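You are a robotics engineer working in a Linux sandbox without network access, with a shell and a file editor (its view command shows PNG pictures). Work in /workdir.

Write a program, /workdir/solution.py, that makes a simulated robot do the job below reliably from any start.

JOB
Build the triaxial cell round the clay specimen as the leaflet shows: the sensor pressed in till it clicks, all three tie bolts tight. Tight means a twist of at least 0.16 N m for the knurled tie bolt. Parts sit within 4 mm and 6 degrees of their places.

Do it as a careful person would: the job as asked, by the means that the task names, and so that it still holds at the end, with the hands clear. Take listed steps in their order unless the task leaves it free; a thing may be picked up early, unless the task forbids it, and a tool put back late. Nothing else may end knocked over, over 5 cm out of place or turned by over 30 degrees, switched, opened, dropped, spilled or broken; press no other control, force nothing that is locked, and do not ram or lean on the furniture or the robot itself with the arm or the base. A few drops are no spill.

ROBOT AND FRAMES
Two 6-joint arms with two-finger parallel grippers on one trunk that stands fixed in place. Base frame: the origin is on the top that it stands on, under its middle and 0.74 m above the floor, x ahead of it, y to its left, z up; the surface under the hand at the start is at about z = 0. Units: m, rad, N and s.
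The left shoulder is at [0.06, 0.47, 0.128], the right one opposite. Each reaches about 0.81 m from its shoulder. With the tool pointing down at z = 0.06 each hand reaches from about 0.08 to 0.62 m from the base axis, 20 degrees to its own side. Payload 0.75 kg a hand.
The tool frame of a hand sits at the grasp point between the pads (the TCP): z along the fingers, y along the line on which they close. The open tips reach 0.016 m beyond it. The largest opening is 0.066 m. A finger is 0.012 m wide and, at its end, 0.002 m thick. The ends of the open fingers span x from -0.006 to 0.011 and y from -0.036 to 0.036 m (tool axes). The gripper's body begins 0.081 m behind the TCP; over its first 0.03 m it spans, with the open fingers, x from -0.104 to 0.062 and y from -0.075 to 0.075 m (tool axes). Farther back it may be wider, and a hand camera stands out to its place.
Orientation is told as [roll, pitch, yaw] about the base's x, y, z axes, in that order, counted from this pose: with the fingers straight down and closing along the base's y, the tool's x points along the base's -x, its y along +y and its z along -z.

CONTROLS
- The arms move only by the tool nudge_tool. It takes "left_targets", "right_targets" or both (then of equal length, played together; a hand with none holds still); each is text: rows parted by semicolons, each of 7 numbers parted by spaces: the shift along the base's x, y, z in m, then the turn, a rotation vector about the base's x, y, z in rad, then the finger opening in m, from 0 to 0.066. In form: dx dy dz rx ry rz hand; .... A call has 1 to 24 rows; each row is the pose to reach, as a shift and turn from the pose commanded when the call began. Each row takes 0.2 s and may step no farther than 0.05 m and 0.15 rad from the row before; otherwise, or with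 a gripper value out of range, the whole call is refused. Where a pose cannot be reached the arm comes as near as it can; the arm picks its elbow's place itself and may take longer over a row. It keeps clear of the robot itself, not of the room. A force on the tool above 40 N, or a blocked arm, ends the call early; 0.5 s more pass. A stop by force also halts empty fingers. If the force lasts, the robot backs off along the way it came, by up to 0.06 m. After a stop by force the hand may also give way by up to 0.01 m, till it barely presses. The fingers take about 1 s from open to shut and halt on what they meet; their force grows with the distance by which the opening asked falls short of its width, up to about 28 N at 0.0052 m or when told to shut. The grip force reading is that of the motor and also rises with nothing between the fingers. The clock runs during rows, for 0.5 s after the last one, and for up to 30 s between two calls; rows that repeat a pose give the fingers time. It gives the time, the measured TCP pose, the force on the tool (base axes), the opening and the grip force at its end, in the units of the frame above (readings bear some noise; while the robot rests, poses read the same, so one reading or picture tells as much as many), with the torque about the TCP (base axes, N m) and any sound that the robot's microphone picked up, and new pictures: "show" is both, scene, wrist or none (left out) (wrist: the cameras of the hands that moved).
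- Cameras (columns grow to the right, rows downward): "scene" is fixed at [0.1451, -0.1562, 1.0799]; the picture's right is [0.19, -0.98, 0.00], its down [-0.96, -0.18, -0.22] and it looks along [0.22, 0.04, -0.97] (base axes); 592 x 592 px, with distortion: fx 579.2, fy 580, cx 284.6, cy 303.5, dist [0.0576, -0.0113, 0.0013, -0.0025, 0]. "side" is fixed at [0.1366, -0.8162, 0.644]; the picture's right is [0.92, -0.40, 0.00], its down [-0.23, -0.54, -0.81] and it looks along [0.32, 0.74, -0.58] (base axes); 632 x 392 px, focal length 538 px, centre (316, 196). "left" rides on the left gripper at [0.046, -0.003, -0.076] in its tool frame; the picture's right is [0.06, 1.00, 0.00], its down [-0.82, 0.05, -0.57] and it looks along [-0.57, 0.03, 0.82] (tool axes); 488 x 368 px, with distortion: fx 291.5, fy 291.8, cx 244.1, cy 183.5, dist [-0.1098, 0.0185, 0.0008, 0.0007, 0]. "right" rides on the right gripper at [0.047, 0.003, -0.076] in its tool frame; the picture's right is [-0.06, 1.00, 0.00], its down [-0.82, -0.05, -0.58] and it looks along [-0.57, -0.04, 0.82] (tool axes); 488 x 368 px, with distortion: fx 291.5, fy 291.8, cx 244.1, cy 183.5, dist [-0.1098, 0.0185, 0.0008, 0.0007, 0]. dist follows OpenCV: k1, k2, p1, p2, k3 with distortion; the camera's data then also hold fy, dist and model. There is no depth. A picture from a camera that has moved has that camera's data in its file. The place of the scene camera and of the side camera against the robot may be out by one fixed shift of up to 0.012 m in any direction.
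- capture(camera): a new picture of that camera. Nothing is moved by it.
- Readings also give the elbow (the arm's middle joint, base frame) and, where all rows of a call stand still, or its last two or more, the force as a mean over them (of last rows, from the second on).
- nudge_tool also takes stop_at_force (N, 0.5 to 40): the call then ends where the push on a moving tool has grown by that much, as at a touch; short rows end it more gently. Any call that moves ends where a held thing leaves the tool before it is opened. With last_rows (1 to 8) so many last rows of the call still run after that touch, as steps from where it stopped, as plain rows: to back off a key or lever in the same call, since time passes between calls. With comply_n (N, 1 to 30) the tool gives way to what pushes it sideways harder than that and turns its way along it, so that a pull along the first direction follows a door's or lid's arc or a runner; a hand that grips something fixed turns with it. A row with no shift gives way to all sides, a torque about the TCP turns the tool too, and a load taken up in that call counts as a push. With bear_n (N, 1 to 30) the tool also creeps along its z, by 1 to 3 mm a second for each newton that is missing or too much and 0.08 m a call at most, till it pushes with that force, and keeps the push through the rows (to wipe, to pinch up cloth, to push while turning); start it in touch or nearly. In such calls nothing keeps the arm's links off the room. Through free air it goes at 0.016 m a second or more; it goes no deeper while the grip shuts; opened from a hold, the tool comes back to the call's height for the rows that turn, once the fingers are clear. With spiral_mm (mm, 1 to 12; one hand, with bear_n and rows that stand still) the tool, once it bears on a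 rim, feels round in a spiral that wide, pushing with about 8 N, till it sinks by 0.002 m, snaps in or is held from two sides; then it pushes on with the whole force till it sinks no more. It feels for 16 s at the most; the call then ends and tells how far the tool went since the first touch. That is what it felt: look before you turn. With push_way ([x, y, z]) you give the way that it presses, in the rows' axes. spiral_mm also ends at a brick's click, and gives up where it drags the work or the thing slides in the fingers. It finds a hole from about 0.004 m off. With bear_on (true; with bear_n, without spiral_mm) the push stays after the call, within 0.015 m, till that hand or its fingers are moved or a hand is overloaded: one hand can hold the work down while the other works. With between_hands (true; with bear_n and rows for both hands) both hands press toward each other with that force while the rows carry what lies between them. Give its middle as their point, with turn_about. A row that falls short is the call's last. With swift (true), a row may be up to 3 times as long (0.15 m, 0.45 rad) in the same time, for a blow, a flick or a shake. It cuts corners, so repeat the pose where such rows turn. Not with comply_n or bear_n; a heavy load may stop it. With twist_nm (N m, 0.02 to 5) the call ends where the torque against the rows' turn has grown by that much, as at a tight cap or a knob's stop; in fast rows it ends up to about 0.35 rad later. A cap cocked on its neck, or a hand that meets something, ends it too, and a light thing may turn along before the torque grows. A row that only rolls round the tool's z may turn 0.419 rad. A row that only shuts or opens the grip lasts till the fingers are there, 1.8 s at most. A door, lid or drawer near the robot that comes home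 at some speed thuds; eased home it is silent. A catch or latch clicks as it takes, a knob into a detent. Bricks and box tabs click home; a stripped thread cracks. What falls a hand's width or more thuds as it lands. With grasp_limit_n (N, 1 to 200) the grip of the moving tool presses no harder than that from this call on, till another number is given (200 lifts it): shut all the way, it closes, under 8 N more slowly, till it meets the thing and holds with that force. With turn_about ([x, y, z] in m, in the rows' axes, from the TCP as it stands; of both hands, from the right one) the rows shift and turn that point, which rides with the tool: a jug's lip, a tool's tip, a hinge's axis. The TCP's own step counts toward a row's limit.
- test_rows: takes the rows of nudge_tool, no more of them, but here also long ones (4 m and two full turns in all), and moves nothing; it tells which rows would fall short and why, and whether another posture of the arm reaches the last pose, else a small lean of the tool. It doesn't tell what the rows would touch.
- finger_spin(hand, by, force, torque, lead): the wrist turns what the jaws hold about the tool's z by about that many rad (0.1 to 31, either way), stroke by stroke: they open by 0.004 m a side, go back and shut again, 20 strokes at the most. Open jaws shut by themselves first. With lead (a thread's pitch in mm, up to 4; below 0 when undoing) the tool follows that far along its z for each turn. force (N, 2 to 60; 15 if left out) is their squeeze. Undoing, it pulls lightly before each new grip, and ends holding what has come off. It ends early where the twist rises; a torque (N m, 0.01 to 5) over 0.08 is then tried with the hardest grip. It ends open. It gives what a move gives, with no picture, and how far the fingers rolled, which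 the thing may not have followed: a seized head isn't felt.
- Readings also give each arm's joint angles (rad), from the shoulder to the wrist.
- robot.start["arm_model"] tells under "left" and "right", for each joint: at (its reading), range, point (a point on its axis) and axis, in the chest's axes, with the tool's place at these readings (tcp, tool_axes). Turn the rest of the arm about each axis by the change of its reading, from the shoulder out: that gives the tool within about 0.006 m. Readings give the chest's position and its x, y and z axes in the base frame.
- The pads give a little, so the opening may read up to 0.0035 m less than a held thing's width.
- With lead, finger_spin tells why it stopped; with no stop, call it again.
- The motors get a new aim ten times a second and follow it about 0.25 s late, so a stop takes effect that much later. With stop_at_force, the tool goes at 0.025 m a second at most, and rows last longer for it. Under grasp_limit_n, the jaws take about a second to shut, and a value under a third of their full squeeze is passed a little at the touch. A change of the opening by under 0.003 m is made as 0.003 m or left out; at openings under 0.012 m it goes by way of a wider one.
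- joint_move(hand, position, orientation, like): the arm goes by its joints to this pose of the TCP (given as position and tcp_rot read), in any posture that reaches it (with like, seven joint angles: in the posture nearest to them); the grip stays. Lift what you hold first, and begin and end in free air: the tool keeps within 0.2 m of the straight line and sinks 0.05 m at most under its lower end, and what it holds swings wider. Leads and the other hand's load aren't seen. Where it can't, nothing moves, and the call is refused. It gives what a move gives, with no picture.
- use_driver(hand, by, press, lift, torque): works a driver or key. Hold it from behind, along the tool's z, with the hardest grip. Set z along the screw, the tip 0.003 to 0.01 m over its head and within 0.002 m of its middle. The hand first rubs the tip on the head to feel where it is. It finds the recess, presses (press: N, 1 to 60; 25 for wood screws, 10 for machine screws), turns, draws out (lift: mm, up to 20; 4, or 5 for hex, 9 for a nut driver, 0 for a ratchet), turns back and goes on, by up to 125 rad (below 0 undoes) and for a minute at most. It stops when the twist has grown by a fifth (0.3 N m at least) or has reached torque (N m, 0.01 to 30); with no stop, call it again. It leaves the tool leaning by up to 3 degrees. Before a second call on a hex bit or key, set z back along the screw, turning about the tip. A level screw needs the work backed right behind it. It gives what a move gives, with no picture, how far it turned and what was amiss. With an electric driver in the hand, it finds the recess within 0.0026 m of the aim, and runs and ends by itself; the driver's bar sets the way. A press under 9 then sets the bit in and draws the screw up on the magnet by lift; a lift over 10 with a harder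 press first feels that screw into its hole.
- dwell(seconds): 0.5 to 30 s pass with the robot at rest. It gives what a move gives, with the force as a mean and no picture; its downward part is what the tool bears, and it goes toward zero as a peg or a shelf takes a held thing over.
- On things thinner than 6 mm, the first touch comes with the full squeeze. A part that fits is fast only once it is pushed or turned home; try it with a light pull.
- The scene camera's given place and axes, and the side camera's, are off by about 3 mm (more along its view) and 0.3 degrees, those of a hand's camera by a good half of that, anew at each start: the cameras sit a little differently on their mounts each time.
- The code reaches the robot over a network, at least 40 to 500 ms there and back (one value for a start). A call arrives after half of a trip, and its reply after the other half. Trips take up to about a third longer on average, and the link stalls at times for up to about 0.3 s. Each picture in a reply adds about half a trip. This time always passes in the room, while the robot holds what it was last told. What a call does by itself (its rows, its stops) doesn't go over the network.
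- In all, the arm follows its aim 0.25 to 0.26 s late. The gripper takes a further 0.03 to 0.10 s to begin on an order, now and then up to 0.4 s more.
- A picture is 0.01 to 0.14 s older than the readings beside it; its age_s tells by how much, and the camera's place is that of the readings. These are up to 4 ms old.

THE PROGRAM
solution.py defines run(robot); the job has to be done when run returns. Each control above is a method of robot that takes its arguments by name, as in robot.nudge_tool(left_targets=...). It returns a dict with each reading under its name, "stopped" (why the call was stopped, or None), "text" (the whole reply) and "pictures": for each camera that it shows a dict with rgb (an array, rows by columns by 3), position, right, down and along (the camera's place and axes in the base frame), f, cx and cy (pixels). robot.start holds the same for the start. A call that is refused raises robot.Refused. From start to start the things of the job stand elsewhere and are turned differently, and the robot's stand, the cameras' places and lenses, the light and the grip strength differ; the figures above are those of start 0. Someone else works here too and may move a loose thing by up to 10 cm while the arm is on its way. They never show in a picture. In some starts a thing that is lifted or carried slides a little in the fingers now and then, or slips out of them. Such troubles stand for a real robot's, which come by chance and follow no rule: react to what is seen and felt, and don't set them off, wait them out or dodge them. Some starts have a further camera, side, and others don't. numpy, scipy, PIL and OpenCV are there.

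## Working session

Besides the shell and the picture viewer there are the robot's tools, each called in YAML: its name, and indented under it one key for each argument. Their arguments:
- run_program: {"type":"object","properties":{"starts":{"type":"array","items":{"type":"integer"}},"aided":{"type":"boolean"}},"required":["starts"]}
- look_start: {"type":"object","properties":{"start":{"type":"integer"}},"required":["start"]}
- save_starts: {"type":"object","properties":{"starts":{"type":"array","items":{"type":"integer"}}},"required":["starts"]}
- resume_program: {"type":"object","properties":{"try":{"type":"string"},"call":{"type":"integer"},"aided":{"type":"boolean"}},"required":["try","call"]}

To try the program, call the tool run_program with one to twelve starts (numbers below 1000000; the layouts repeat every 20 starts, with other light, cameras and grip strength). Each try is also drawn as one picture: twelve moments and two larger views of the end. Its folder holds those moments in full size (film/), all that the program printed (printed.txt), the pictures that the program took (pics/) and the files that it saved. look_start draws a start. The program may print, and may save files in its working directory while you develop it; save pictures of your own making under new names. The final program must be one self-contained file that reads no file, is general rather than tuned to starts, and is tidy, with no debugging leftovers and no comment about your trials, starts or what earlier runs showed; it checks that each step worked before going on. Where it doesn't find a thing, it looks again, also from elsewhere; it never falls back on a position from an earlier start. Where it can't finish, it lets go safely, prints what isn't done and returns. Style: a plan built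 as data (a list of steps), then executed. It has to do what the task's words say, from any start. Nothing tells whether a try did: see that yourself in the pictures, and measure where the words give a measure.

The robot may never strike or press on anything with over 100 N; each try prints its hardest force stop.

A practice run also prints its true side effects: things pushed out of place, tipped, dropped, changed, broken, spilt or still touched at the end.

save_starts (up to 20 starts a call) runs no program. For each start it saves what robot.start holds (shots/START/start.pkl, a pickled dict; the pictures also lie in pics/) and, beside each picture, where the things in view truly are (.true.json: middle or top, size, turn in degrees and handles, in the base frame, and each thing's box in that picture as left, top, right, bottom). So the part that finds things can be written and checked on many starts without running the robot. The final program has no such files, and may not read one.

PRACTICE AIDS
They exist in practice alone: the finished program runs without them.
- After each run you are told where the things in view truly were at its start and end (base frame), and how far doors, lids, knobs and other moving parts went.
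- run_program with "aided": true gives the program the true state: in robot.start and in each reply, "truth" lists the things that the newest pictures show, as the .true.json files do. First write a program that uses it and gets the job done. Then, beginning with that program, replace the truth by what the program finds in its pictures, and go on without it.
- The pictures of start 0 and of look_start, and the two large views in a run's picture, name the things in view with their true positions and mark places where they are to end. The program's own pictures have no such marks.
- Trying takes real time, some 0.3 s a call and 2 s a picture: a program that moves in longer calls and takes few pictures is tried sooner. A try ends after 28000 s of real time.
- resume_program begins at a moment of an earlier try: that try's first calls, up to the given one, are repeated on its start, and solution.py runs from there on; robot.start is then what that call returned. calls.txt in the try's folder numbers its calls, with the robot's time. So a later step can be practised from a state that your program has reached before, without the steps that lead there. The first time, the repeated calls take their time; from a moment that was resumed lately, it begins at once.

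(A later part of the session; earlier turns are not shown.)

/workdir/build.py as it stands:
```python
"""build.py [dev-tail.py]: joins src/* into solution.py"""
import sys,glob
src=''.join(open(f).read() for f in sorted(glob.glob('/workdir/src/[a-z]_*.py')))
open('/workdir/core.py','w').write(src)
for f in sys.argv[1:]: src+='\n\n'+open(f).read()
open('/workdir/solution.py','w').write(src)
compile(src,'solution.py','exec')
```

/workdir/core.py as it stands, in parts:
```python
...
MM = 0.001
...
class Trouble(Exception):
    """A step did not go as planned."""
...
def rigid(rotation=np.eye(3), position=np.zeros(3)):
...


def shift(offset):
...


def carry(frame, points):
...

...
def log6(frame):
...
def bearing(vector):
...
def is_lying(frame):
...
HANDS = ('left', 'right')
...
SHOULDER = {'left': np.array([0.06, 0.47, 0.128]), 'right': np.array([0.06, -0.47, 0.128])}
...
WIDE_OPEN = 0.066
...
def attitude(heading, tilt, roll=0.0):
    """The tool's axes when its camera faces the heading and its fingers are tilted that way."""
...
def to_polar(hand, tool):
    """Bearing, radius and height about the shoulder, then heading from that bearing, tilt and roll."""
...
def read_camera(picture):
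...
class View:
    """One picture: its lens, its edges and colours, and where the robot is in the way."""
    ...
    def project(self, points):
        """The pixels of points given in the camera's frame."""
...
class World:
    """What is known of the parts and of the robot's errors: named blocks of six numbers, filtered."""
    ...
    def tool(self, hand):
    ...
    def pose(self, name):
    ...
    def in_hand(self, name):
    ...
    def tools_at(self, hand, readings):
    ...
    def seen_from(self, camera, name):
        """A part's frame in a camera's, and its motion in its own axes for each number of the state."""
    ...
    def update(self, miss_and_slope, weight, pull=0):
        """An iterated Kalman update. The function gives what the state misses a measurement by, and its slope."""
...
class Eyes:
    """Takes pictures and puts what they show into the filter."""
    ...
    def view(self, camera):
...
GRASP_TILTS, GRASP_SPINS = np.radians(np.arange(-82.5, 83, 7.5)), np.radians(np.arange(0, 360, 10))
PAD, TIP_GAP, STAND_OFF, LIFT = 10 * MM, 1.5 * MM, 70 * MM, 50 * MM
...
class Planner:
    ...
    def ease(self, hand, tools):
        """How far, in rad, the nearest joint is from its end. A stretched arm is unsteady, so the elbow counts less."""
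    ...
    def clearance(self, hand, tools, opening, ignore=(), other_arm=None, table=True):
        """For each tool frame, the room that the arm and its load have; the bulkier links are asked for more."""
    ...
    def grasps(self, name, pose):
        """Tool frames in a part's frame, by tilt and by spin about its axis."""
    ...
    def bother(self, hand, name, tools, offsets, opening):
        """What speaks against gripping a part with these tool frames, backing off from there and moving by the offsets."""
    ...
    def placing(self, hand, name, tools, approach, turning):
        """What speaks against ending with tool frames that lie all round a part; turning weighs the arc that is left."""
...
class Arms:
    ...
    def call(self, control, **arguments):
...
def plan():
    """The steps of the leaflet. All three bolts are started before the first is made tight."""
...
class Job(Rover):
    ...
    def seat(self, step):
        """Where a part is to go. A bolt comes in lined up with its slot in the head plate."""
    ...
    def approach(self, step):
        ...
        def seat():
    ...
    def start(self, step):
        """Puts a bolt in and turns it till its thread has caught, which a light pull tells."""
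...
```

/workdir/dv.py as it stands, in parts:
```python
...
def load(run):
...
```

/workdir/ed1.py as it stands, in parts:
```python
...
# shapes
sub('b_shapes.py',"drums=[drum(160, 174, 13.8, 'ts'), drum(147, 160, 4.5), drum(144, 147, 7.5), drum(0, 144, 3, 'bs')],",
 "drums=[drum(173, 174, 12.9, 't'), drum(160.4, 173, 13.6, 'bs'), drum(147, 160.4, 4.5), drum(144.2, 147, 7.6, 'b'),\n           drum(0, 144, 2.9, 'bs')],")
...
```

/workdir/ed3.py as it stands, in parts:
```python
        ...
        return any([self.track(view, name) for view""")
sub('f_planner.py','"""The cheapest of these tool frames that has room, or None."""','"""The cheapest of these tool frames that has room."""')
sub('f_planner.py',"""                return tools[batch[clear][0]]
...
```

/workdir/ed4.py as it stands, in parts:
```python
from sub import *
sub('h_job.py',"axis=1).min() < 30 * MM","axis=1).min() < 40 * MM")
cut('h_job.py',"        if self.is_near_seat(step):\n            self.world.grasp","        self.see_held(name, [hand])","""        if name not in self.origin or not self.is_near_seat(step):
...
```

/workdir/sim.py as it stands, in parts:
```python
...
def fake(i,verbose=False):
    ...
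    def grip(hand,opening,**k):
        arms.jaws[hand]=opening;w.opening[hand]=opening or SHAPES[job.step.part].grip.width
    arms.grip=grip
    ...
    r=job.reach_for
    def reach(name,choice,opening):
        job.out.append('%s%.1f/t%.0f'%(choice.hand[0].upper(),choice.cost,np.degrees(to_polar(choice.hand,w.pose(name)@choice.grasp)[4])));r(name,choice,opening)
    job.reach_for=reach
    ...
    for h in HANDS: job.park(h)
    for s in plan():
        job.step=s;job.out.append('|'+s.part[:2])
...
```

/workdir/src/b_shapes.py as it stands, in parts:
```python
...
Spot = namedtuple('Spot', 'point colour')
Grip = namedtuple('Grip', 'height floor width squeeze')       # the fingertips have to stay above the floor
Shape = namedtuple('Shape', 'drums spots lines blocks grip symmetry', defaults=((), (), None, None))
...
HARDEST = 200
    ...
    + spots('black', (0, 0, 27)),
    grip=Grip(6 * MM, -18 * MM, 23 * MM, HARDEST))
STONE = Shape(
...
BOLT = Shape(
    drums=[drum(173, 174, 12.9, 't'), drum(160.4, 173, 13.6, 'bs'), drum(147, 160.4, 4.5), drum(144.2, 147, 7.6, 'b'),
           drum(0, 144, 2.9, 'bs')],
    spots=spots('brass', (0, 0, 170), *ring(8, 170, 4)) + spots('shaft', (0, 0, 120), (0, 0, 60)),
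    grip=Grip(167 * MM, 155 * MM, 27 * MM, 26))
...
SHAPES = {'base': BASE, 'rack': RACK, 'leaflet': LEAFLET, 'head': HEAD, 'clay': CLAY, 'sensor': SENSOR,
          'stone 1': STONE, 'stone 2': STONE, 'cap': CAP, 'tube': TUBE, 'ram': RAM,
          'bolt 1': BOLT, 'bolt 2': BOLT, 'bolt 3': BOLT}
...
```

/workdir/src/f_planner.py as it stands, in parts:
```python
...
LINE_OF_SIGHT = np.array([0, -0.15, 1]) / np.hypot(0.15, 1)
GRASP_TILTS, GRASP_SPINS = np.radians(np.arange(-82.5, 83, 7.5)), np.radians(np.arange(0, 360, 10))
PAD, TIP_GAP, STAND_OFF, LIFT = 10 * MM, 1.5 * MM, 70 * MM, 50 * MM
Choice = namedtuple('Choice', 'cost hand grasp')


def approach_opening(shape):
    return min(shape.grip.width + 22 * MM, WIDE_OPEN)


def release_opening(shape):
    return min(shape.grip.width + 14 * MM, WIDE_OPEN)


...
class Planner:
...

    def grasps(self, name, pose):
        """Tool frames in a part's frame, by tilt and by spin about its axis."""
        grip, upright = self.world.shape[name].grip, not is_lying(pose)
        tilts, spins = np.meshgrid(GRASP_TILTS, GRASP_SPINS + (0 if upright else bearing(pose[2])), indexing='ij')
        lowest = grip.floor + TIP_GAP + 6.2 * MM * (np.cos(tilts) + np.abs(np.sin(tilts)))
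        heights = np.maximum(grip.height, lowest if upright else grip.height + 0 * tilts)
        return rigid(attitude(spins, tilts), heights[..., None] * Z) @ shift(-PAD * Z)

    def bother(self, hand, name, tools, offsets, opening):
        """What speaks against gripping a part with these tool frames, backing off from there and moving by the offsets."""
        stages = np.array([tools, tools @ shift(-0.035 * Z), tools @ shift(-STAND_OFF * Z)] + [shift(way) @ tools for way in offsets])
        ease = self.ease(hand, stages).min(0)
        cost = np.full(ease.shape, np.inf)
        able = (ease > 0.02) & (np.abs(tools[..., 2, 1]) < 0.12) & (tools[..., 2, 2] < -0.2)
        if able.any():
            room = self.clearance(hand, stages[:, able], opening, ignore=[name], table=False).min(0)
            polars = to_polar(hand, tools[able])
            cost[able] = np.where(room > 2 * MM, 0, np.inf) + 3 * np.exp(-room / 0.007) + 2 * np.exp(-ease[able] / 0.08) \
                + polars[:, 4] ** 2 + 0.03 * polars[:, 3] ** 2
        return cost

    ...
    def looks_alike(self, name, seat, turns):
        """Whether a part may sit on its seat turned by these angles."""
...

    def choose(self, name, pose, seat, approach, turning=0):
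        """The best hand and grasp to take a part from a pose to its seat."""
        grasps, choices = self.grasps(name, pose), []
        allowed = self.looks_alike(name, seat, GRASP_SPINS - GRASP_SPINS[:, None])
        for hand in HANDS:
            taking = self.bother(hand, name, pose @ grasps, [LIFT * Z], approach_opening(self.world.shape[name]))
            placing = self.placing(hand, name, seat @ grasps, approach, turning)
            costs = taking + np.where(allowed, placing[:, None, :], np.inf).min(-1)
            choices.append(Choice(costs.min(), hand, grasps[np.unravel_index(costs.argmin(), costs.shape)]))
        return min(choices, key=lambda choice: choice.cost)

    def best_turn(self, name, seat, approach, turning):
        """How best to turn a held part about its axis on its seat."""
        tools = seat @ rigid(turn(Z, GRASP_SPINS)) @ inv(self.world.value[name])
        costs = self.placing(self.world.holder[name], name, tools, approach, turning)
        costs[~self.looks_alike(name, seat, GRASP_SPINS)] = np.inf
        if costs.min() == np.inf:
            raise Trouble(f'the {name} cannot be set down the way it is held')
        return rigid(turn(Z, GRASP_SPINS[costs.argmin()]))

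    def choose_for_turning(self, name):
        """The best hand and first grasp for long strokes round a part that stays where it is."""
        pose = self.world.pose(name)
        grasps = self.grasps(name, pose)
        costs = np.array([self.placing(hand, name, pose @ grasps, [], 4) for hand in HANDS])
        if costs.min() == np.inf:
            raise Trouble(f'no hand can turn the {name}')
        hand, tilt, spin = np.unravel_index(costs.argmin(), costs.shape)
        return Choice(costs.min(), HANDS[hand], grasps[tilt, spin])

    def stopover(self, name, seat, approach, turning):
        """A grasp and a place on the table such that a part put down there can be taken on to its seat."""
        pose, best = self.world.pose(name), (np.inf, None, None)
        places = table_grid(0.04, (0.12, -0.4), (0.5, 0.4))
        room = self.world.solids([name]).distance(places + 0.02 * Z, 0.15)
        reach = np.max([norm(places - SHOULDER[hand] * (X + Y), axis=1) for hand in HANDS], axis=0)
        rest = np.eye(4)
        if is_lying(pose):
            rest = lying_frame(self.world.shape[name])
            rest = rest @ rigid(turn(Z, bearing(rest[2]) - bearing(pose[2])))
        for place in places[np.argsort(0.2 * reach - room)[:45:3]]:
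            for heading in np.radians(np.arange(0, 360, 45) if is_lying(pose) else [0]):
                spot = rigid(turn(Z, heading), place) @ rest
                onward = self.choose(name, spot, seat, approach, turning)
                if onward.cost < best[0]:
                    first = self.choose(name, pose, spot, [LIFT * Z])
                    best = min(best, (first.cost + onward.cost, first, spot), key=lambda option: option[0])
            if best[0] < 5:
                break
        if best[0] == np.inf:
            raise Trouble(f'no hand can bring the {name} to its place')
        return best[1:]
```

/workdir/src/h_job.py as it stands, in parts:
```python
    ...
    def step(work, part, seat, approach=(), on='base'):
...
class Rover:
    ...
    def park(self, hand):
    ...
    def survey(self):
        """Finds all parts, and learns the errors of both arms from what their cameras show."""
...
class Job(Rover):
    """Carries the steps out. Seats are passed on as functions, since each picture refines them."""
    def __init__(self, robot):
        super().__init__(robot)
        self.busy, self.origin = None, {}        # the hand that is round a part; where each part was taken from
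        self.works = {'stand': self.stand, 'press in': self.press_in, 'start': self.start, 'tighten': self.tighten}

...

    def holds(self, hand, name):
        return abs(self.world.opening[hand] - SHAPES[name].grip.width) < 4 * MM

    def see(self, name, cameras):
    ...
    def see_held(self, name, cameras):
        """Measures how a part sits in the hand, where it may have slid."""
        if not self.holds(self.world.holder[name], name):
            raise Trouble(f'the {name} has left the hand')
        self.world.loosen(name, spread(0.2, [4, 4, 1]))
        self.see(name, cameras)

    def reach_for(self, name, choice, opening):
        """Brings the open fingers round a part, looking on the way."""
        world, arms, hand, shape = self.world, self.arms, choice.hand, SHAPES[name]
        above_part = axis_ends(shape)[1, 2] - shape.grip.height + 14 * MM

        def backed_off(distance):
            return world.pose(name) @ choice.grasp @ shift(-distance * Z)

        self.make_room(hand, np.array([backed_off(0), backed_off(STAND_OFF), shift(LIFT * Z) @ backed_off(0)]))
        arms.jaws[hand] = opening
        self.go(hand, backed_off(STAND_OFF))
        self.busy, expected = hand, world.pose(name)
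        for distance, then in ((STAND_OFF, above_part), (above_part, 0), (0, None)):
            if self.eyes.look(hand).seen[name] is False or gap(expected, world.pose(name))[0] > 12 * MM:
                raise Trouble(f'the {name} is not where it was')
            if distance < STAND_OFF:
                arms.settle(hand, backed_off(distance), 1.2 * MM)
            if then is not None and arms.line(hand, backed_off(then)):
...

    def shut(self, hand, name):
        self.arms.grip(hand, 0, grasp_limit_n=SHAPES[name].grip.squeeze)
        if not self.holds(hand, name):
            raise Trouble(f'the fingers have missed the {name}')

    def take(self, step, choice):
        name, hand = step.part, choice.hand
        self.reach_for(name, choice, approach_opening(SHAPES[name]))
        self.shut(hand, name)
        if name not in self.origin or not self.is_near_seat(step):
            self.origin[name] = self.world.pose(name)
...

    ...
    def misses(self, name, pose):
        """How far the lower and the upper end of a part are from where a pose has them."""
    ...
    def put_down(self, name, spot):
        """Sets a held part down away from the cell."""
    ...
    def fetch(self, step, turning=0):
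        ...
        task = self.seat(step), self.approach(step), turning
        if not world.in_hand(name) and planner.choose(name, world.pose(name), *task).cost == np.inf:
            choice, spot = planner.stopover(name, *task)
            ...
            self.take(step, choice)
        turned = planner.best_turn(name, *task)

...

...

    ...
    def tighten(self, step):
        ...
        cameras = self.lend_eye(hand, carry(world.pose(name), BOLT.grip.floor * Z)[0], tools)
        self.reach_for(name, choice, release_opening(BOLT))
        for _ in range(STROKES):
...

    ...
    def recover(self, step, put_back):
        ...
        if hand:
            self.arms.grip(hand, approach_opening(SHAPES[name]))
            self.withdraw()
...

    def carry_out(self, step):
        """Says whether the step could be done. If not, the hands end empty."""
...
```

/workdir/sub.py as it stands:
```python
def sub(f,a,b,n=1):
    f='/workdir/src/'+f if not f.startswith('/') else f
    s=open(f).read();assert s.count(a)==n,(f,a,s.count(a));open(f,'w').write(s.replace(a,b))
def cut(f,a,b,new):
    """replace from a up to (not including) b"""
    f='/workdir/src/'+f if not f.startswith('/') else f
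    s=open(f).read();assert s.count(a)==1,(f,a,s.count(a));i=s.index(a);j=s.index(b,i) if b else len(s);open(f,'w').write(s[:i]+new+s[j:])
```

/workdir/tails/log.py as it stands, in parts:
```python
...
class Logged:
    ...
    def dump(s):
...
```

```bash
cd /workdir; cat > t4.py <<'E'
from sim import *
for i in map(int,sys.argv[1:]):
    job=fake(i);w,p=job.world,job.planner;s=plan()[0];seat=job.seat(s);ap=job.approach(s);pose=w.pose('sensor')
    print(i,'sensor',pose[:3,3]*1000,'axis',np.degrees(bearing(pose[:3,2])),'seat',seat[:3,3]*1000,'base',w.pose('base')[:3,3]*1000)
    G=p.grasps('sensor',pose)
    for h in HANDS:
        T=p.bother(h,'sensor',pose@G,[LIFT*Z],45*MM);Pl=p.placing(h,'sensor',seat@G,ap,0)
        print(' ',h,'r',norm((pose[:3,3]-SHOULDER[h])[:2]).round(3)*1000,norm((seat[:3,3]-SHOULDER[h])[:2]).round(3)*1000)
        print('   take ',{int(round(np.degrees(t))):round(c,1) for t,c in zip(GRASP_TILTS,T.min(1)) if c<99})
        print('   place',{int(round(np.degrees(t))):round(c,1) for t,c in zip(GRASP_TILTS,Pl.min(1)) if c<99})
E
python3 t4.py 5 6 19 17 | sed 's/np.float64//g'
```

```text
5 sensor [ 271. -294.   20.] axis 33.0 seat [245.6 -48.1  54. ] base [355.5 -51.9   0. ]
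  left r 793.0 550.0
   take  {}
   place {-60: (1.6), -53: (1.3), -45: (1.1), -38: (0.9), -30: (0.7), -22: (0.6), -15: (0.6), -7: (0.7), 0: (1.1), 7: (0.4), 15: (0.4), 22: (0.4), 30: (0.5), 38: (0.7), 45: (0.9), 53: (1.1), 60: (1.4), 68: (1.6), 75: (2.0)}
  right r 275.0 461.0
   take  {}
   place {-60: (1.6), -53: (1.2), -45: (1.0), -38: (0.8), -30: (0.6), -22: (0.5), -15: (0.4), -7: (0.3), 0: (0.2), 7: (0.2), 15: (0.3), 22: (0.4), 30: (0.5), 38: (0.7), 45: (0.9), 53: (1.1), 60: (1.4), 68: (1.6), 75: (2.0)}
6 sensor [ 473. -268.   12.] axis 137.00000000000003 seat [ 479.8 -120.3   54. ] base [472.2 -10.6   0. ]
  left r 846.0 724.0
   take  {}
   place {-53: (2.9), -45: (2.0), 45: (1.6), 53: (1.4), 60: (2.4)}
  right r 460.0 546.0
   take  {}
   place {-60: (1.6), -53: (1.3), -45: (1.0), -38: (0.9), -30: (0.7), -22: (0.6), -15: (0.6), -7: (0.6), 0: (0.9), 7: (0.4), 15: (0.4), 22: (0.4), 30: (0.5), 38: (0.7), 45: (0.9), 53: (1.1), 60: (1.4), 68: (1.6), 75: (2.0)}
19 sensor [ 412. -288.   20.] axis -26.0 seat [340.8 -39.7  54. ] base [450.4 -49.3   0. ]
  left r 836.0 582.0
   take  {}
   place {-60: (1.6), -53: (1.3), -45: (1.1), -38: (0.9), -30: (0.8), -22: (0.7), -15: (0.7), -7: (1.2), 7: (0.9), 15: (0.5), 22: (0.5), 30: (0.6), 38: (0.7), 45: (0.9), 53: (1.1), 60: (1.4), 68: (1.6), 75: (2.0)}
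  right r 396.0 514.0
   take  {}
   place {-60: (1.5), -53: (1.2), -45: (1.0), -38: (0.8), -30: (0.7), -22: (0.6), -15: (0.5), -7: (0.5), 0: (0.4), 7: (0.3), 15: (0.3), 22: (0.4), 30: (0.5), 38: (0.7), 45: (0.9), 53: (1.1), 60: (1.4), 68: (1.6), 75: (2.0)}
17 sensor [ 359. -419.   20.] axis -109.0 seat [380.    5.5  54. ] base [ 380.  -104.5    0. ]
  left r 938.0 564.0
   take  {}
   place {-60: (1.7), -53: (1.3), -45: (1.1), -38: (0.9), -30: (0.7), -22: (0.7), -15: (0.6), -7: (0.8), 7: (0.5), 15: (0.4), 22: (0.4), 30: (0.6), 38: (0.7), 45: (0.9), 53: (1.1), 60: (1.4), 68: (1.6), 75: (2.0)}
  right r 303.0 573.0
   take  {-45: (2.6), -38: (2.8), -30: (3.1), 45: (2.6), 53: (2.4), 60: (2.1), 68: (2.1)}
   place {-60: (2.0), -53: (1.6), -45: (1.1), -38: (0.9), -30: (0.8), -22: (0.7), -15: (0.7), -7: (1.0), 7: (0.7), 15: (0.4), 22: (0.5), 30: (0.6), 38: (0.7), 45: (0.9), 53: (1.1), 60: (1.4), 68: (1.8)}
```

```bash
cd /workdir; cat > t5.py <<'E'
from sim import *
ims=[]
for i in map(int,sys.argv[1:]):
    job=fake(i);w,p=job.world,job.planner;pose=w.pose('sensor');G=p.grasps('sensor',pose);h='right'
    print(i,'in rack frame',(inv(w.pose('rack'))@pose)[:3,3]*1000,np.degrees(bearing((inv(w.pose('rack'))@pose)[:3,2])))
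    for t in range(2,21):
      for s in range(36):
        T=pose@G[t,s]
        if abs(T[2,1])<.12 and T[2,2]<-.2:
            st=np.array([T,T@shift(-.035*Z),T@shift(-STAND_OFF*Z),shift(LIFT*Z)@T])
            e=p.ease(h,st).min()
            if e>0:
                per={n:p.clearance(h,st,.045,[m for m in w.shape if m!=n],table=False).min() for n in w.shape if n!='sensor'};k=min(per,key=per.get)
                print('  t%.0f s%d true tilt %.0f ease %.2f %s %.1f'%(np.degrees(GRASP_TILTS[t]),s,np.degrees(to_polar(h,T)[4]),e,k,per[k]*1000),end=';')
    print()
    im=cv2.imread(f'shots/{i}/pics/000_scene.png');ims.append(cv2.resize(im[120:400,260:592],None,fx=1.6,fy=1.6))
cv2.imwrite('v/a.png',np.hstack(ims))
E
python3 t5.py 5 6 19
```

```text
5 in rack frame [-17.9 -68.8  20. ] 115.0
  t30 s18 true tilt -60 ease 0.03 base -23.9;  t38 s18 true tilt -52 ease 0.15 bolt 1 -17.4;  t45 s18 true tilt -45 ease 0.28 bolt 1 -29.1;  t53 s18 true tilt -38 ease 0.37 bolt 1 -36.1;  t60 s18 true tilt -30 ease 0.41 bolt 1 -31.2;  t68 s18 true tilt -22 ease 0.45 bolt 1 -29.1;
6 in rack frame [-99.8  83.   12. ] -109.99999999999999
  t-68 s0 true tilt 22 ease 0.39 bolt 1 -18.1;  t-60 s0 true tilt 30 ease 0.40 bolt 1 -21.3;  t-53 s0 true tilt 37 ease 0.41 bolt 1 -13.6;  t-45 s0 true tilt 45 ease 0.41 bolt 1 -13.5;  t-38 s0 true tilt 52 ease 0.42 bolt 1 -11.2;  t-30 s0 true tilt 60 ease 0.41 rack -6.0;  t-22 s0 true tilt 67 ease 0.41 base -18.4;  t-15 s0 true tilt 75 ease 0.40 base -31.7;  t15 s18 true tilt -75 ease 0.40 base -68.1;  t22 s18 true tilt -68 ease 0.41 base -50.3;  t30 s18 true tilt -60 ease 0.41 base -31.9;  t38 s18 true tilt -52 ease 0.42 base -13.2;  t45 s18 true tilt -45 ease 0.41 bolt 1 -13.5;  t53 s18 true tilt -38 ease 0.41 bolt 1 -13.6;  t60 s18 true tilt -30 ease 0.40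 bolt 1 -21.3;  t68 s18 true tilt -22 ease 0.39 bolt 1 -18.1;
19 in rack frame [ -20.9 -102.8   20. ] 66.0
  t-68 s0 true tilt 22 ease 0.31 bolt 2 -18.1;  t-60 s0 true tilt 30 ease 0.28 bolt 2 -31.2;  t-53 s0 true tilt 37 ease 0.24 bolt 2 -33.6;  t-45 s0 true tilt 45 ease 0.19 bolt 3 -34.4;  t-38 s0 true tilt 52 ease 0.10 bolt 3 -35.9;  t38 s18 true tilt -52 ease 0.10 bolt 3 -35.9;  t45 s18 true tilt -45 ease 0.19 bolt 3 -34.4;  t53 s18 true tilt -38 ease 0.24 bolt 2 -33.6;  t60 s18 true tilt -30 ease 0.28 bolt 2 -31.2;  t68 s18 true tilt -22 ease 0.31 bolt 2 -18.1;
```

View /workdir/v/a.png

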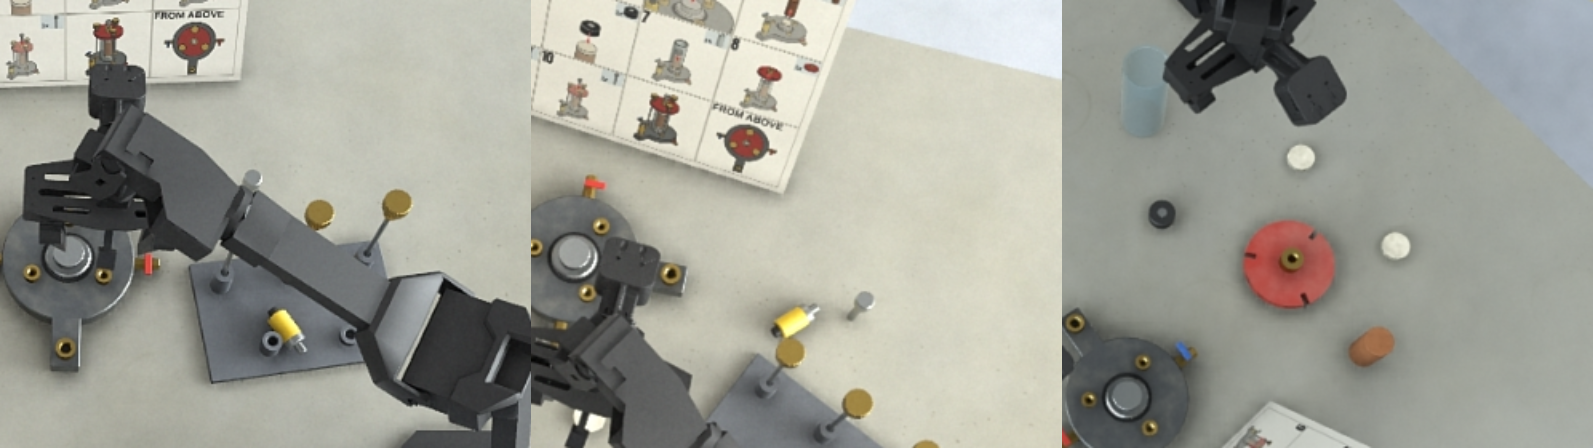

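```bash
cd /workdir; cat > ed5.py <<'E'
from sub import *
sub('b_shapes.py',"Grip = namedtuple('Grip', 'height floor width squeeze')       # the fingertips have to stay above the floor",
 "Grip = namedtuple('Grip', 'height floor width squeeze play', defaults=[0])      # the fingertips stay above the floor")
sub('b_shapes.py',"Grip(6 * MM, -18 * MM, 23 * MM, HARDEST)","Grip(6 * MM, -18 * MM, 23 * MM, HARDEST, play=9 * MM)")
sub('f_planner.py',"GRASP_TILTS, GRASP_SPINS = np.radians(np.arange(-82.5, 83, 7.5)), np.radians(np.arange(0, 360, 10))",
 "GRASP_TILTS, GRASP_SPINS = np.radians(np.arange(-150, 151, 7.5)), np.radians(np.arange(0, 360, 10))")
sub('f_planner.py',"'cost hand grasp'","'cost hand grasp opening'")
cut('f_planner.py',"def approach_opening(shape):","def release_opening(","")
cut('f_planner.py',"    def grasps(self, name, pose):","    def bother(",'''    def grasps(self, name, pose):
        """Tool frames in a part's frame: in rows by tilt and place along its axis, in columns by spin about that."""
        grip = self.world.shape[name].grip
        if is_lying(pose):
            tilts, heights = (grid.ravel() for grid in np.meshgrid(GRASP_TILTS, grip.height + np.unique([-grip.play, 0, grip.play])))
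        else:
            tilts = GRASP_TILTS[np.abs(GRASP_TILTS) < 1.4]
            heights = np.maximum(grip.height, grip.floor + TIP_GAP + 6.2 * MM * (np.cos(tilts) + np.abs(np.sin(tilts))))
        spins = GRASP_SPINS + is_lying(pose) * bearing(pose[2])
        return rigid(attitude(spins, tilts[:, None]), heights[:, None, None] * Z) @ shift(-PAD * Z)

''')
cut('f_planner.py',"    def choose(self, name, pose, seat","    def best_turn(",'''    def endings(self, name, pose, seat, approach, turning=0):
        """For each hand and each grasp of a part, the least that speaks against ending with it on a seat."""
        tools, allowed = seat @ self.grasps(name, pose), self.looks_alike(name, seat, GRASP_SPINS - GRASP_SPINS[:, None])
        return {hand: np.where(allowed, self.placing(hand, name, tools, approach, turning)[:, None], np.inf).min(-1)
                for hand in HANDS}

    def choose(self, name, pose, endings):
        """The best hand, grasp and opening to take a part from a pose."""
        grasps, grip, choices = self.grasps(name, pose), self.world.shape[name].grip, []
        off_centre = 80 * np.abs((grasps @ shift(PAD * Z))[..., 2, 3] - grip.height)
        for hand, (spare, narrow) in itertools.product(HANDS, ((22 * MM, 0), (11 * MM, 1))):
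            opening = min(grip.width + spare, WIDE_OPEN)
            costs = self.bother(hand, name, pose @ grasps, [LIFT * Z], opening) + endings[hand] + off_centre + narrow
            choices.append(Choice(costs.min(), hand, grasps[np.unravel_index(costs.argmin(), costs.shape)], opening))
        return min(choices, key=lambda choice: choice.cost)

''')
sub('f_planner.py',"return Choice(costs.min(), HANDS[hand], grasps[tilt, spin])","return Choice(costs.min(), HANDS[hand], grasps[tilt, spin], release_opening(self.world.shape[name]))")
sub('f_planner.py',"def stopover(self, name, seat, approach, turning):","def stopover(self, name, endings):")
sub('f_planner.py',"onward = self.choose(name, spot, seat, approach, turning)","onward = self.choose(name, spot, endings)")
sub('f_planner.py',"first = self.choose(name, pose, spot, [LIFT * Z])","first = self.choose(name, pose, self.endings(name, pose, spot, [LIFT * Z]))")
sub('f_planner.py',"""        pose, best = self.world.pose(name), (np.inf, None, None)
""","""        pose, best = self.world.pose(name), (np.inf, None, None)
        least = self.choose(name, pose, dict.fromkeys(HANDS, 0)).cost
""")
sub('f_planner.py',"if onward.cost < best[0]:","if least + onward.cost < best[0]:")
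sub('f_planner.py',"if best[0] < 5:","if best[0] < least + 4 or least == np.inf:")
sub('h_job.py',"def reach_for(self, name, choice, opening):","def reach_for(self, name, choice):")
sub('h_job.py',"arms.jaws[hand] = opening","arms.jaws[hand] = choice.opening")
sub('h_job.py',"self.reach_for(name, choice, approach_opening(SHAPES[name]))","self.reach_for(name, choice)")
sub('h_job.py',"self.reach_for(name, choice, release_opening(BOLT))","self.reach_for(name, choice)")
sub('h_job.py',"self.arms.grip(hand, approach_opening(SHAPES[name]))","self.arms.grip(hand, release_opening(SHAPES[name]))")
cut('h_job.py',"        if not world.in_hand(name) and planner.choose(name","        turned = planner.best_turn","""        for stopovers in range(2 * (not world.in_hand(name))):
            endings = planner.endings(name, world.pose(name), *task)
            choice = planner.choose(name, world.pose(name), endings)
            if choice.cost < np.inf:
                self.take(step, choice)
                break
            if stopovers:
                raise Trouble(f'no hand can bring the {name} to its place')
            choice, spot = planner.stopover(name, endings)
            self.take(step, choice)
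            self.put_down(name, spot)
""")
sub('/workdir/sim.py',"def reach(name,choice,opening):","def reach(name,choice):")
sub('/workdir/sim.py',"r(name,choice,opening)","r(name,choice)")
sub('/workdir/sim.py',"'%s%.1f/t%.0f'%(choice.hand[0].upper(),choice.cost,","'%s%.1f/o%.0f/t%.0f'%(choice.hand[0].upper(),choice.cost,(choice.opening-SHAPES[name].grip.width)*1000,")
sub('/workdir/sim.py',"    for s in plan():","    for s in plan()[:int(os.environ.get('N',99))]:")
E
python3 ed5.py; python3 build.py; (N=1 python3 sim.py 0 2 4 6 8 10 12 14 16 18 > v/s0.txt 2>&1 & N=1 python3 sim.py 1 3 5 7 9 11 13 15 17 19 > v/s1.txt 2>&1; wait); cat v/s0.txt v/s1.txt
```

```text
0 cpu2 rows60s bend0.65 |se R1.7/o22/t-30
2 cpu3 rows66s bend0.83 |se R1.7/o22/t-37
4 cpu4 rows66s bend0.60 |se R2.0/o22/t-22
6 cpu10 rows104s bend0.74 |se R0.3/o22/t-8 R1.8/o22/t38
8 cpu4 rows70s bend0.58 |se R2.9/o22/t-15
10 cpu4 rows64s bend0.73 |se R1.9/o22/t-22
12 cpu6 rows73s bend0.63 |se R2.7/o22/t-15
14 cpu5 rows65s bend0.82 |se R3.4/o22/t30
16 cpu3 rows65s bend0.62 |se R1.9/o22/t37
18 cpu12 rows65s bend0.67 |se R2.6/o22/t-30
1 cpu11 rows111s bend0.85 |se R0.2/o22/t7 R1.7/o22/t-31
3 cpu10 rows104s bend0.72 |se R1.8/o22/t7 R1.7/o22/t38
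5 cpu4 rows13s bend0.73 |se TROUBLE no hand can bring the sensor to its place
7 cpu4 rows63s bend0.82 |se L2.0/o22/t37
9 cpu4 rows65s bend0.65 |se R1.9/o22/t-22
11 cpu13 rows102s bend0.78 |se R0.1/o22/t-0 R1.7/o22/t38
13 cpu12 rows112s bend0.74 |se R0.8/o22/t-22 L1.8/o22/t-31
15 cpu3 rows59s bend1.13 |se R1.8/o22/t-30
17 cpu8 rows66s bend0.59 |se R3.5/o22/t-45
19 cpu3 rows12s bend0.79 |se TROUBLE no hand can bring the sensor to its place
```

```bash
cd /workdir; cat > t5.py <<'E'
from sim import *
ims=[]
for i in map(int,sys.argv[1:]):
    job=fake(i);w,p=job.world,job.planner;pose=w.pose('sensor');G=p.grasps('sensor',pose);h='right'
    print(i,'in rack frame',(inv(w.pose('rack'))@pose)[:3,3]*1000,np.degrees(bearing((inv(w.pose('rack'))@pose)[:3,2])),'rack yaw',np.degrees(bearing(w.pose('rack')[:3,0])))
    out=[]
    for t in range(len(G)):
      for s in range(36):
        T=pose@G[t,s]
        if abs(T[2,1])<.2 and T[2,2]<-.2:
            st=np.array([T,T@shift(-.035*Z),T@shift(-STAND_OFF*Z),shift(LIFT*Z)@T])
            e=p.ease(h,st).min()
            if e>0:
              for o in (.034,.030):
                per={n:p.clearance(h,st,o,[m for m in w.shape if m!=n],table=False).min() for n in w.shape if n!='sensor'};k=min(per,key=per.get)
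                out.append((per[k],'  o%.0f t%.0f h%d s%d true tilt %.0f head %.0f ease %.2f %s %.1f'%(o*1000,np.degrees(GRASP_TILTS[t%41]),t//41,s,*np.degrees(to_polar(h,T)[[4,3]]),e,k,per[k]*1000)))
    for _,l in sorted(out)[::-1][:10]: print(l)
    for c in ('scene','right','side'):
      f=f'shots/{i}/pics/000_{c}.png'
      if not os.path.exists(f): continue
      st=pickle.load(open(f'shots/{i}/start.pkl','rb'));P=st['pictures'][c];v=View(c,P);u=v.project(carry(inv(read_camera(P)),pose[:3,3]))[0].astype(int)
      im=cv2.imread(f);im=cv2.copyMakeBorder(im,200,200,200,200,0)[u[1]+140:u[1]+260,u[0]+140:u[0]+260]
      if im.shape[:2]==(120,120): ims.append(cv2.resize(im,None,fx=3,fy=3,interpolation=cv2.INTER_CUBIC))
cv2.imwrite('v/a.png',np.hstack(ims))
E
python3 t5.py 5 19
```

```text
5 in rack frame [-17.9 -68.8  20. ] 115.0 rack yaw -82.0
  o30 t-98 h0 s1 true tilt -7 head 172 ease 0.01 rack -1.5
  o30 t120 h0 s19 true tilt 29 head -12 ease 0.06 rack -1.5
  o30 t-105 h0 s1 true tilt -15 head 171 ease 0.03 rack -1.5
  o30 t-112 h0 s1 true tilt -22 head 169 ease 0.06 rack -1.5
  o30 t-120 h0 s1 true tilt -29 head 168 ease 0.06 rack -1.5
  o34 t-105 h2 s1 true tilt -15 head 171 ease 0.03 bolt 2 -1.6
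  o30 t-105 h2 s1 true tilt -15 head 171 ease 0.03 bolt 2 -1.6
  o30 t-105 h1 s1 true tilt -15 head 171 ease 0.03 rack -1.8
  o30 t-120 h1 s1 true tilt -29 head 168 ease 0.05 rack -2.1
  o30 t-98 h0 s0 true tilt -8 head 173 ease 0.03 rack -2.2
19 in rack frame [ -20.9 -102.8   20. ] 66.0 rack yaw -92.0
  o30 t-135 h0 s1 true tilt -44 head 116 ease 0.58 rack 0.6
  o30 t150 h0 s18 true tilt 60 head -55 ease 0.50 rack 0.5
  o30 t142 h0 s19 true tilt 51 head -67 ease 0.39 rack 0.4
  o30 t150 h0 s17 true tilt 59 head -38 ease 0.55 rack 0.4
  o30 t135 h0 s19 true tilt 44 head -64 ease 0.57 rack 0.3
  o30 t142 h0 s18 true tilt 52 head -55 ease 0.57 rack 0.3
  o30 t-128 h0 s1 true tilt -37 head 118 ease 0.47 rack 0.3
  o30 t128 h0 s19 true tilt 37 head -62 ease 0.47 rack 0.0
  o30 t-135 h0 s0 true tilt -45 head 125 ease 0.55 rack -0.1
  o30 t-120 h0 s1 true tilt -29 head 120 ease 0.40 rack -0.3
```

View /workdir/v/a.png

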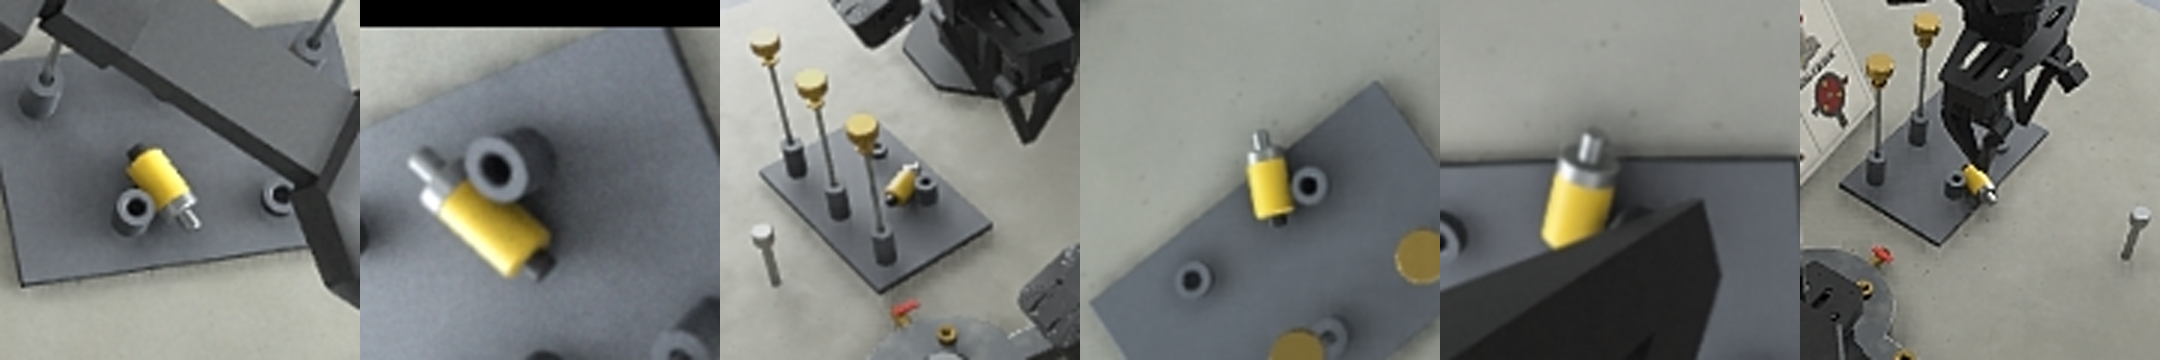

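```bash
cd /workdir; cat > ed6.py <<'E'
from sub import *
sub('b_shapes.py',"Grip = namedtuple('Grip', 'height floor width squeeze play', defaults=[0])      # the fingertips stay above the floor",
 "# Upright, the fingertips have to stay above the floor; lying, a part may also be taken at the other heights.\nGrip = namedtuple('Grip', 'height floor width squeeze other_heights', defaults=[()])")
sub('b_shapes.py',"HARDEST, play=9 * MM)","HARDEST, (-14.5 * MM, -4 * MM, 16 * MM))")
sub('f_planner.py',"grip.height + np.unique([-grip.play, 0, grip.play])","[grip.height, *grip.other_heights]")
E
python3 ed6.py; python3 build.py; N=1 python3 sim.py 5 19;  python3 t5.py 5 19 | head -24
```

```text
5 cpu5 rows13s bend0.73 |se TROUBLE no hand can bring the sensor to its place
19 cpu10 rows94s bend0.79 |se R3.3/o22/t-8 R1.8/o22/t38
5 in rack frame [-17.9 -68.8  20. ] 115.0 rack yaw -82.0
  o30 t120 h1 s19 true tilt 29 head -13 ease 0.06 rack 0.3
  o30 t-112 h1 s1 true tilt -22 head 169 ease 0.05 rack 0.0
  o30 t-105 h1 s1 true tilt -15 head 170 ease 0.03 rack -0.3
  o30 t128 h1 s18 true tilt 38 head -7 ease 0.00 rack -0.4
  o30 t-120 h1 s0 true tilt -30 head 173 ease 0.06 rack -0.6
  o30 t-98 h1 s1 true tilt -7 head 172 ease 0.01 rack -0.7
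  o30 t120 h1 s18 true tilt 30 head -7 ease 0.06 rack -0.9
  o30 t-112 h1 s0 true tilt -22 head 173 ease 0.14 rack -1.0
  o30 t128 h1 s17 true tilt 37 head -0 ease 0.24 rack -1.1
  o30 t112 h1 s18 true tilt 22 head -7 ease 0.22 rack -1.2
19 in rack frame [ -20.9 -102.8   20. ] 66.0 rack yaw -92.0
  o34 t112 h1 s19 true tilt 22 head -60 ease 0.40 rack 6.8
  o30 t-112 h1 s1 true tilt -22 head 120 ease 0.40 rack 6.8
  o30 t112 h1 s19 true tilt 22 head -60 ease 0.40 rack 6.7
  o34 t120 h1 s19 true tilt 29 head -61 ease 0.42 rack 6.6
  o34 t-112 h1 s1 true tilt -22 head 120 ease 0.40 rack 6.6
  o30 t-120 h1 s1 true tilt -29 head 119 ease 0.42 rack 6.5
  o34 t-135 h1 s1 true tilt -44 head 114 ease 0.59 rack 6.4
  o34 t-120 h1 s1 true tilt -29 head 119 ease 0.42 rack 6.4
  o34 t-128 h1 s1 true tilt -37 head 117 ease 0.49 rack 6.4
  o34 t128 h1 s19 true tilt 37 head -63 ease 0.49 rack 6.4
```

```bash
cd /workdir; cat > ed7.py <<'E'
from sub import *
sub('b_shapes.py',"# Upright, the fingertips have to stay above the floor; lying, a part may also be taken at the other heights.\nGrip = namedtuple('Grip', 'height floor width squeeze other_heights', defaults=[()])",
 "# Upright, the fingertips have to stay above the floor. Lying, a part may also be taken at other heights and widths.\nGrip = namedtuple('Grip', 'height floor width squeeze others', defaults=[()])")
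sub('b_shapes.py',"HARDEST, (-14.5 * MM, -4 * MM, 16 * MM))","HARDEST, np.array([(16, 23), (-4, 23), (-14.5, 24), (-26.5, 10)]) * MM)")
sub('f_planner.py',"'cost hand grasp opening'","'cost hand grasp width opening'")
cut('f_planner.py',"    def grasps(self, name, pose):","    def bother(",'''    def grasps(self, name, pose):
        """Tool frames in a part's frame, by place along its axis, by tilt and by spin about its axis."""
        grip = self.world.shape[name].grip
        if is_lying(pose):
            tilts, spins = GRASP_TILTS, GRASP_SPINS + bearing(pose[2])
            heights = np.array([[grip.height]] + [[height] for height, _ in grip.others])
        else:
            tilts, spins = GRASP_TILTS[np.abs(GRASP_TILTS) < 1.4], GRASP_SPINS
            lowest = grip.floor + TIP_GAP + 6.2 * MM * (np.cos(tilts) + np.abs(np.sin(tilts)))
            heights = np.maximum(grip.height, lowest)[None]
        return rigid(attitude(spins, tilts[:, None]), heights[..., None, None] * Z) @ shift(-PAD * Z)

''')
sub('f_planner.py',"turning)[:, None], np.inf).min(-1)","turning)[..., None, :], np.inf).min(-1)")
cut('f_planner.py',"    def choose(self, name, pose, endings):","    def best_turn(",'''    def choose(self, name, pose, endings=None):
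        """The best hand, grasp and opening to take a part from a pose. The usual place and a wide opening are liked best."""
        grip, choices = self.world.shape[name].grip, []
        widths = [grip.width] + [width for _, width in grip.others]
        for place, (grasps, width) in enumerate(zip(self.grasps(name, pose), widths)):
            for hand, (narrow, spare) in itertools.product(HANDS, enumerate((22 * MM, 11 * MM))):
                opening = min(width + spare, WIDE_OPEN)
                costs = self.bother(hand, name, pose @ grasps, [LIFT * Z], opening) + narrow + 0.5 * place
                costs += endings[hand][place] if endings else 0
                choices.append(Choice(costs.min(), hand, grasps.reshape(-1, 4, 4)[costs.argmin()], width, opening))
        return min(choices, key=lambda choice: choice.cost)

''')
sub('f_planner.py',"""        grasps = self.grasps(name, pose)
        costs = np.array([self.placing""","""        grasps, shape = self.grasps(name, pose)[0], self.world.shape[name]
        costs = np.array([self.placing""")
sub('f_planner.py',"grasps[tilt, spin], release_opening(self.world.shape[name]))","grasps[tilt, spin], shape.grip.width, release_opening(shape))")
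sub('f_planner.py',"self.choose(name, pose, dict.fromkeys(HANDS, 0)).cost","self.choose(name, pose).cost")
sub('h_job.py',"""        self.busy, self.origin = None, {}        # the hand that is round a part; where each part was taken from
""","""        self.busy, self.width = None, 0        # the hand that is round a part, and the part's width there
        self.origin = {}                       # where each part was taken from
""")
sub('h_job.py',"""    def holds(self, hand, name):
        return abs(self.world.opening[hand] - SHAPES[name].grip.width) < 4 * MM
""","""    def holds(self):
        return abs(self.world.opening[self.busy] - self.width) < 4 * MM
""")
sub('h_job.py',"self.holds(self.world.holder[name], name)","self.holds()")
sub('h_job.py',"self.holds(hand, name)","self.holds()",3)
sub('h_job.py',"self.busy, expected = hand, world.pose(name)","self.busy, self.width, expected = hand, choice.width, world.pose(name)")
sub('h_job.py',"def shut(self, hand, name):\n        self.arms.grip(hand,","def shut(self, name):\n        self.arms.grip(self.busy,")
sub('h_job.py',"self.shut(hand, name)","self.shut(name)",2)
sub('/workdir/sim.py',"opening or SHAPES[job.step.part].grip.width","opening or job.width")
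sub('/workdir/sim.py',"choice.opening-SHAPES[name].grip.width)*1000","choice.opening)*1000")
E
python3 ed7.py; python3 build.py; (python3 sim.py 5 & python3 sim.py 6 19; wait)
cat > tails/dev.py <<'E'
import os as _os, traceback as _tb, sys as _sys
np.set_printoptions(precision=1, suppress=True, linewidth=200)
_OUT = open('dev.txt', 'w')
def P(*a):
    _print(*a, file=_OUT, flush=True)
_print = print
def print(*a):
    _print(*a); P('!!!', *a)
def lean(frame): return np.arccos(np.clip(frame[2, 2], -1, 1))
def _wrap(cls, name, after=None, before=None):
    f = getattr(cls, name)
    def g(self, *a, **k):
        if before: before(self, *a, **k)
        r = f(self, *a, **k)
        if after: after(self, r, *a, **k)
        return r
    setattr(cls, name, g)
_LOOKS = []
def _look(self, view, camera):
    n = self.arms.robot.n
    _LOOKS.append((n, camera, dict(view.seen), {k: self.world.seen_from(camera, k)[0] for k in self.world.shape}, _pk.dumps(self._before)))
    bad = [k for k, s in view.seen.items() if s is False]
    P(f'  {n} look {camera} ok:', ''.join(k[0] + k[-1] + ' ' for k, s in view.seen.items() if s), 'BAD' * bool(bad), *bad)
_v = Eyes.view
def _view(self, camera):
    v = _v(self, camera); self._before = dict(self.world.__dict__, shape=list(self.world.shape), value=dict(self.world.value), cov=self.world.cov.astype(np.float32), angles=dict(self.world.angles), holder=dict(self.world.holder)); return v
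Eyes.view = _view
_wrap(Eyes, 'look', _look)
def _follow(self, r, hand, tools, free=True, **k):
    tools = self.world.tools_at(hand, tools)
    d = (self.world.tool(hand) - tools[-1])[:3, 3] * 1000
    P(f'  {self.robot.n} move {hand[0]} {len(tools)} rows t={self.reply["time_s"]:.0f} miss', d, *(['tz %.2f' % self.reply[hand + '_wrist_torque'][2]] if k else []), r or '', *[l for l in self.reply['text'].split('\n') if 'heard' in l])
_wrap(Arms, 'drive', _follow)
_wrap(Arms, 'grip', lambda self, r, hand, opening, **k: P(f'  {self.robot.n} grip {hand[0]} {opening*1000:.0f} ->', self.reply[hand + '_opening'] * 1000, self.reply[hand + '_gripper_force'], r or ''))
_wrap(Arms, 'circle', before=lambda self, hand, axis, grasp, angle, **k: P('     circle %.2f' % angle, k.get('twist_nm', '')))
def _see(self, r, name, cameras):
    st = self._step; pose = self.world.pose(name)
    P('     offset', name, self.misses(name, self.seat(st))[0] * 1000, 'lean %.1f' % np.degrees(lean(pose)), '' if r else 'UNSEEN')
_wrap(Job, 'see', _see)
_wrap(Job, 'reach_for', before=lambda self, name, choice: P('TAKE', name, choice.hand, 'cost %.1f o%.0f' % (choice.cost, choice.opening * 1000), np.degrees(to_polar(choice.hand, self.world.pose(name) @ choice.grasp)[3:5])))
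_wrap(Job, 'take', lambda self, r, step, choice: P('     in hand vs plan', log6(choice.grasp @ self.world.value[step.part]) * 1000))
_wrap(Job, 'lower', before=lambda self, *a: P('     LOWER'))
_wrap(Job, 'find_again', lambda self, r, name, *a: P('     FOUND', name, self.world.pose(name)[:3, 3] * 1000, 'lean %.0f' % np.degrees(lean(self.world.pose(name)))), lambda self, name, *a: print('find again', name, self.arms.robot.n))
def _save(job, robot, k):
    _pk.dump((k, {**job.world.__dict__, 'shape': list(job.world.shape)}, {a: b for a, b in job.arms.__dict__.items() if a not in ('robot', 'world', 'reply')},
              {a: b for a, b in job.eyes.__dict__.items() if a not in ('arms', 'world', '_before')}, {a: b for a, b in job.__dict__.items() if a not in ('arms', 'world', 'eyes', 'planner', 'works', '_step')}), open(f'state_{robot.n}.pkl', 'wb'))
def _restore(robot, path):
    k, w, a, e, j = _pk.load(open(path, 'rb'))
    class _R: start = robot.start
    _W = World.__init__; World.__init__ = lambda s, start: s.__dict__.update(w, shape={n: SHAPES[n] for n in w['shape']})
    job = Job(robot); World.__init__ = _W
    job.arms.__dict__.update(a); job.eyes.__dict__.update(e); job.__dict__.update(j)
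    robot.n = int(path.split('_')[-1][:-4])
    return job, k
def run(robot):
    robot = Logged(robot); cfg = CFG; calls = []
    try:
        if 'state' in cfg:
            job, first = _restore(robot, '/workdir/runs/' + cfg['state'])
        else:
            job, first = Job(robot), 0
            job.survey()
        for k, st in list(enumerate(plan()))[first:cfg.get('last', 99)]:
            job.arms.call('dwell', seconds=0.5); _save(job, robot, k); job._step = st
            P('STEP', k, st.work, st.part, 'call', robot.n, 'cpu %.0f' % _time.process_time()); calls.append(robot.n)
            if not job.carry_out(st):
                print('GAVE UP', st.work, st.part); break
        for hand in HANDS: job.park(hand)
        job.arms.call('dwell', seconds=0.5); _save(job, robot, k + 1)
        P('END', {n: (inv(job.world.pose('base')) @ job.world.pose(n))[:3, 3] * 1000 for n in job.world.shape if job.world.holder[n]})
    except Exception:
        print(_tb.format_exc()[-600:])
    finally:
        _print('calls', *calls, robot.n)
        robot.dump(); _pk.dump(_LOOKS, open('looks.pkl', 'wb'))
E
./mk; grep -n "lean(" dv.py t_*.py | head -3
```

```text
6 cpu33 rows2511s bend0.44 |se R0.3/o45/t-8 R1.8/o45/t38 |st R1.6/o57/t23 |cl L0.8/o57/t30 |st L1.9/o57/t30 |ca L1.9/o57/t30 |tu R1.7/o66/t38 |he L1.4/o50/t38 |bo R3.7/o49/t52 arc1.4 |bo R2.4/o49/t30 arc1.5 |bo R3.6/o49/t45 arc1.4 |bo L3.7/o41/t45 arc1.8 |bo R3.2/o41/t37 arc2.0 |bo R4.1/o41/t45 arc1.6 |ra R1.7/o42/t37
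5 cpu40 rows1903s bend0.43 |se R3.7/o32/t15 L1.9/o45/t38 |st L1.4/o57/t15 |cl L0.5/o57/t22 |st R1.6/o57/t22 |ca L1.9/o57/t-22 |tu L1.5/o66/t37 |he L1.1/o50/t30 |bo R2.3/o49/t22 arc2.2 |bo R1.7/o49/t22 arc2.1 |bo R0.9/o49/t15 arc2.5 |bo R2.9/o41/t38 arc2.5 |bo R2.4/o41/t30 arc2.3 |bo R1.3/o41/t-15 arc5.7 |ra R0.8/o42/t23
19 cpu33 rows2270s bend0.46 |se R3.1/o46/t-8 R1.8/o45/t38 |st L1.8/o57/t30 |cl L1.0/o57/t30 |st L2.1/o57/t38 |ca R1.9/o57/t30 |tu R2.1/o66/t45 |he L1.6/o50/t37 |bo R3.4/o49/t37 arc1.5 |bo R2.6/o49/t37 arc1.8 |bo R1.7/o49/t22 arc2.0 |bo R3.7/o41/t45 arc2.0 |bo R3.3/o41/t38 arc1.8 |bo R2.5/o41/t22 arc2.1 |ra R1.2/o42/t30
t_tr.py:11:        M=d['value'][k];v=np.r_[B[:3,3]*1000,np.degrees(bearing(B[:3,0]))] if k=='base' else np.r_[(M[:3,3]-B[:3,3])*1000,np.degrees(lean(M))]
```

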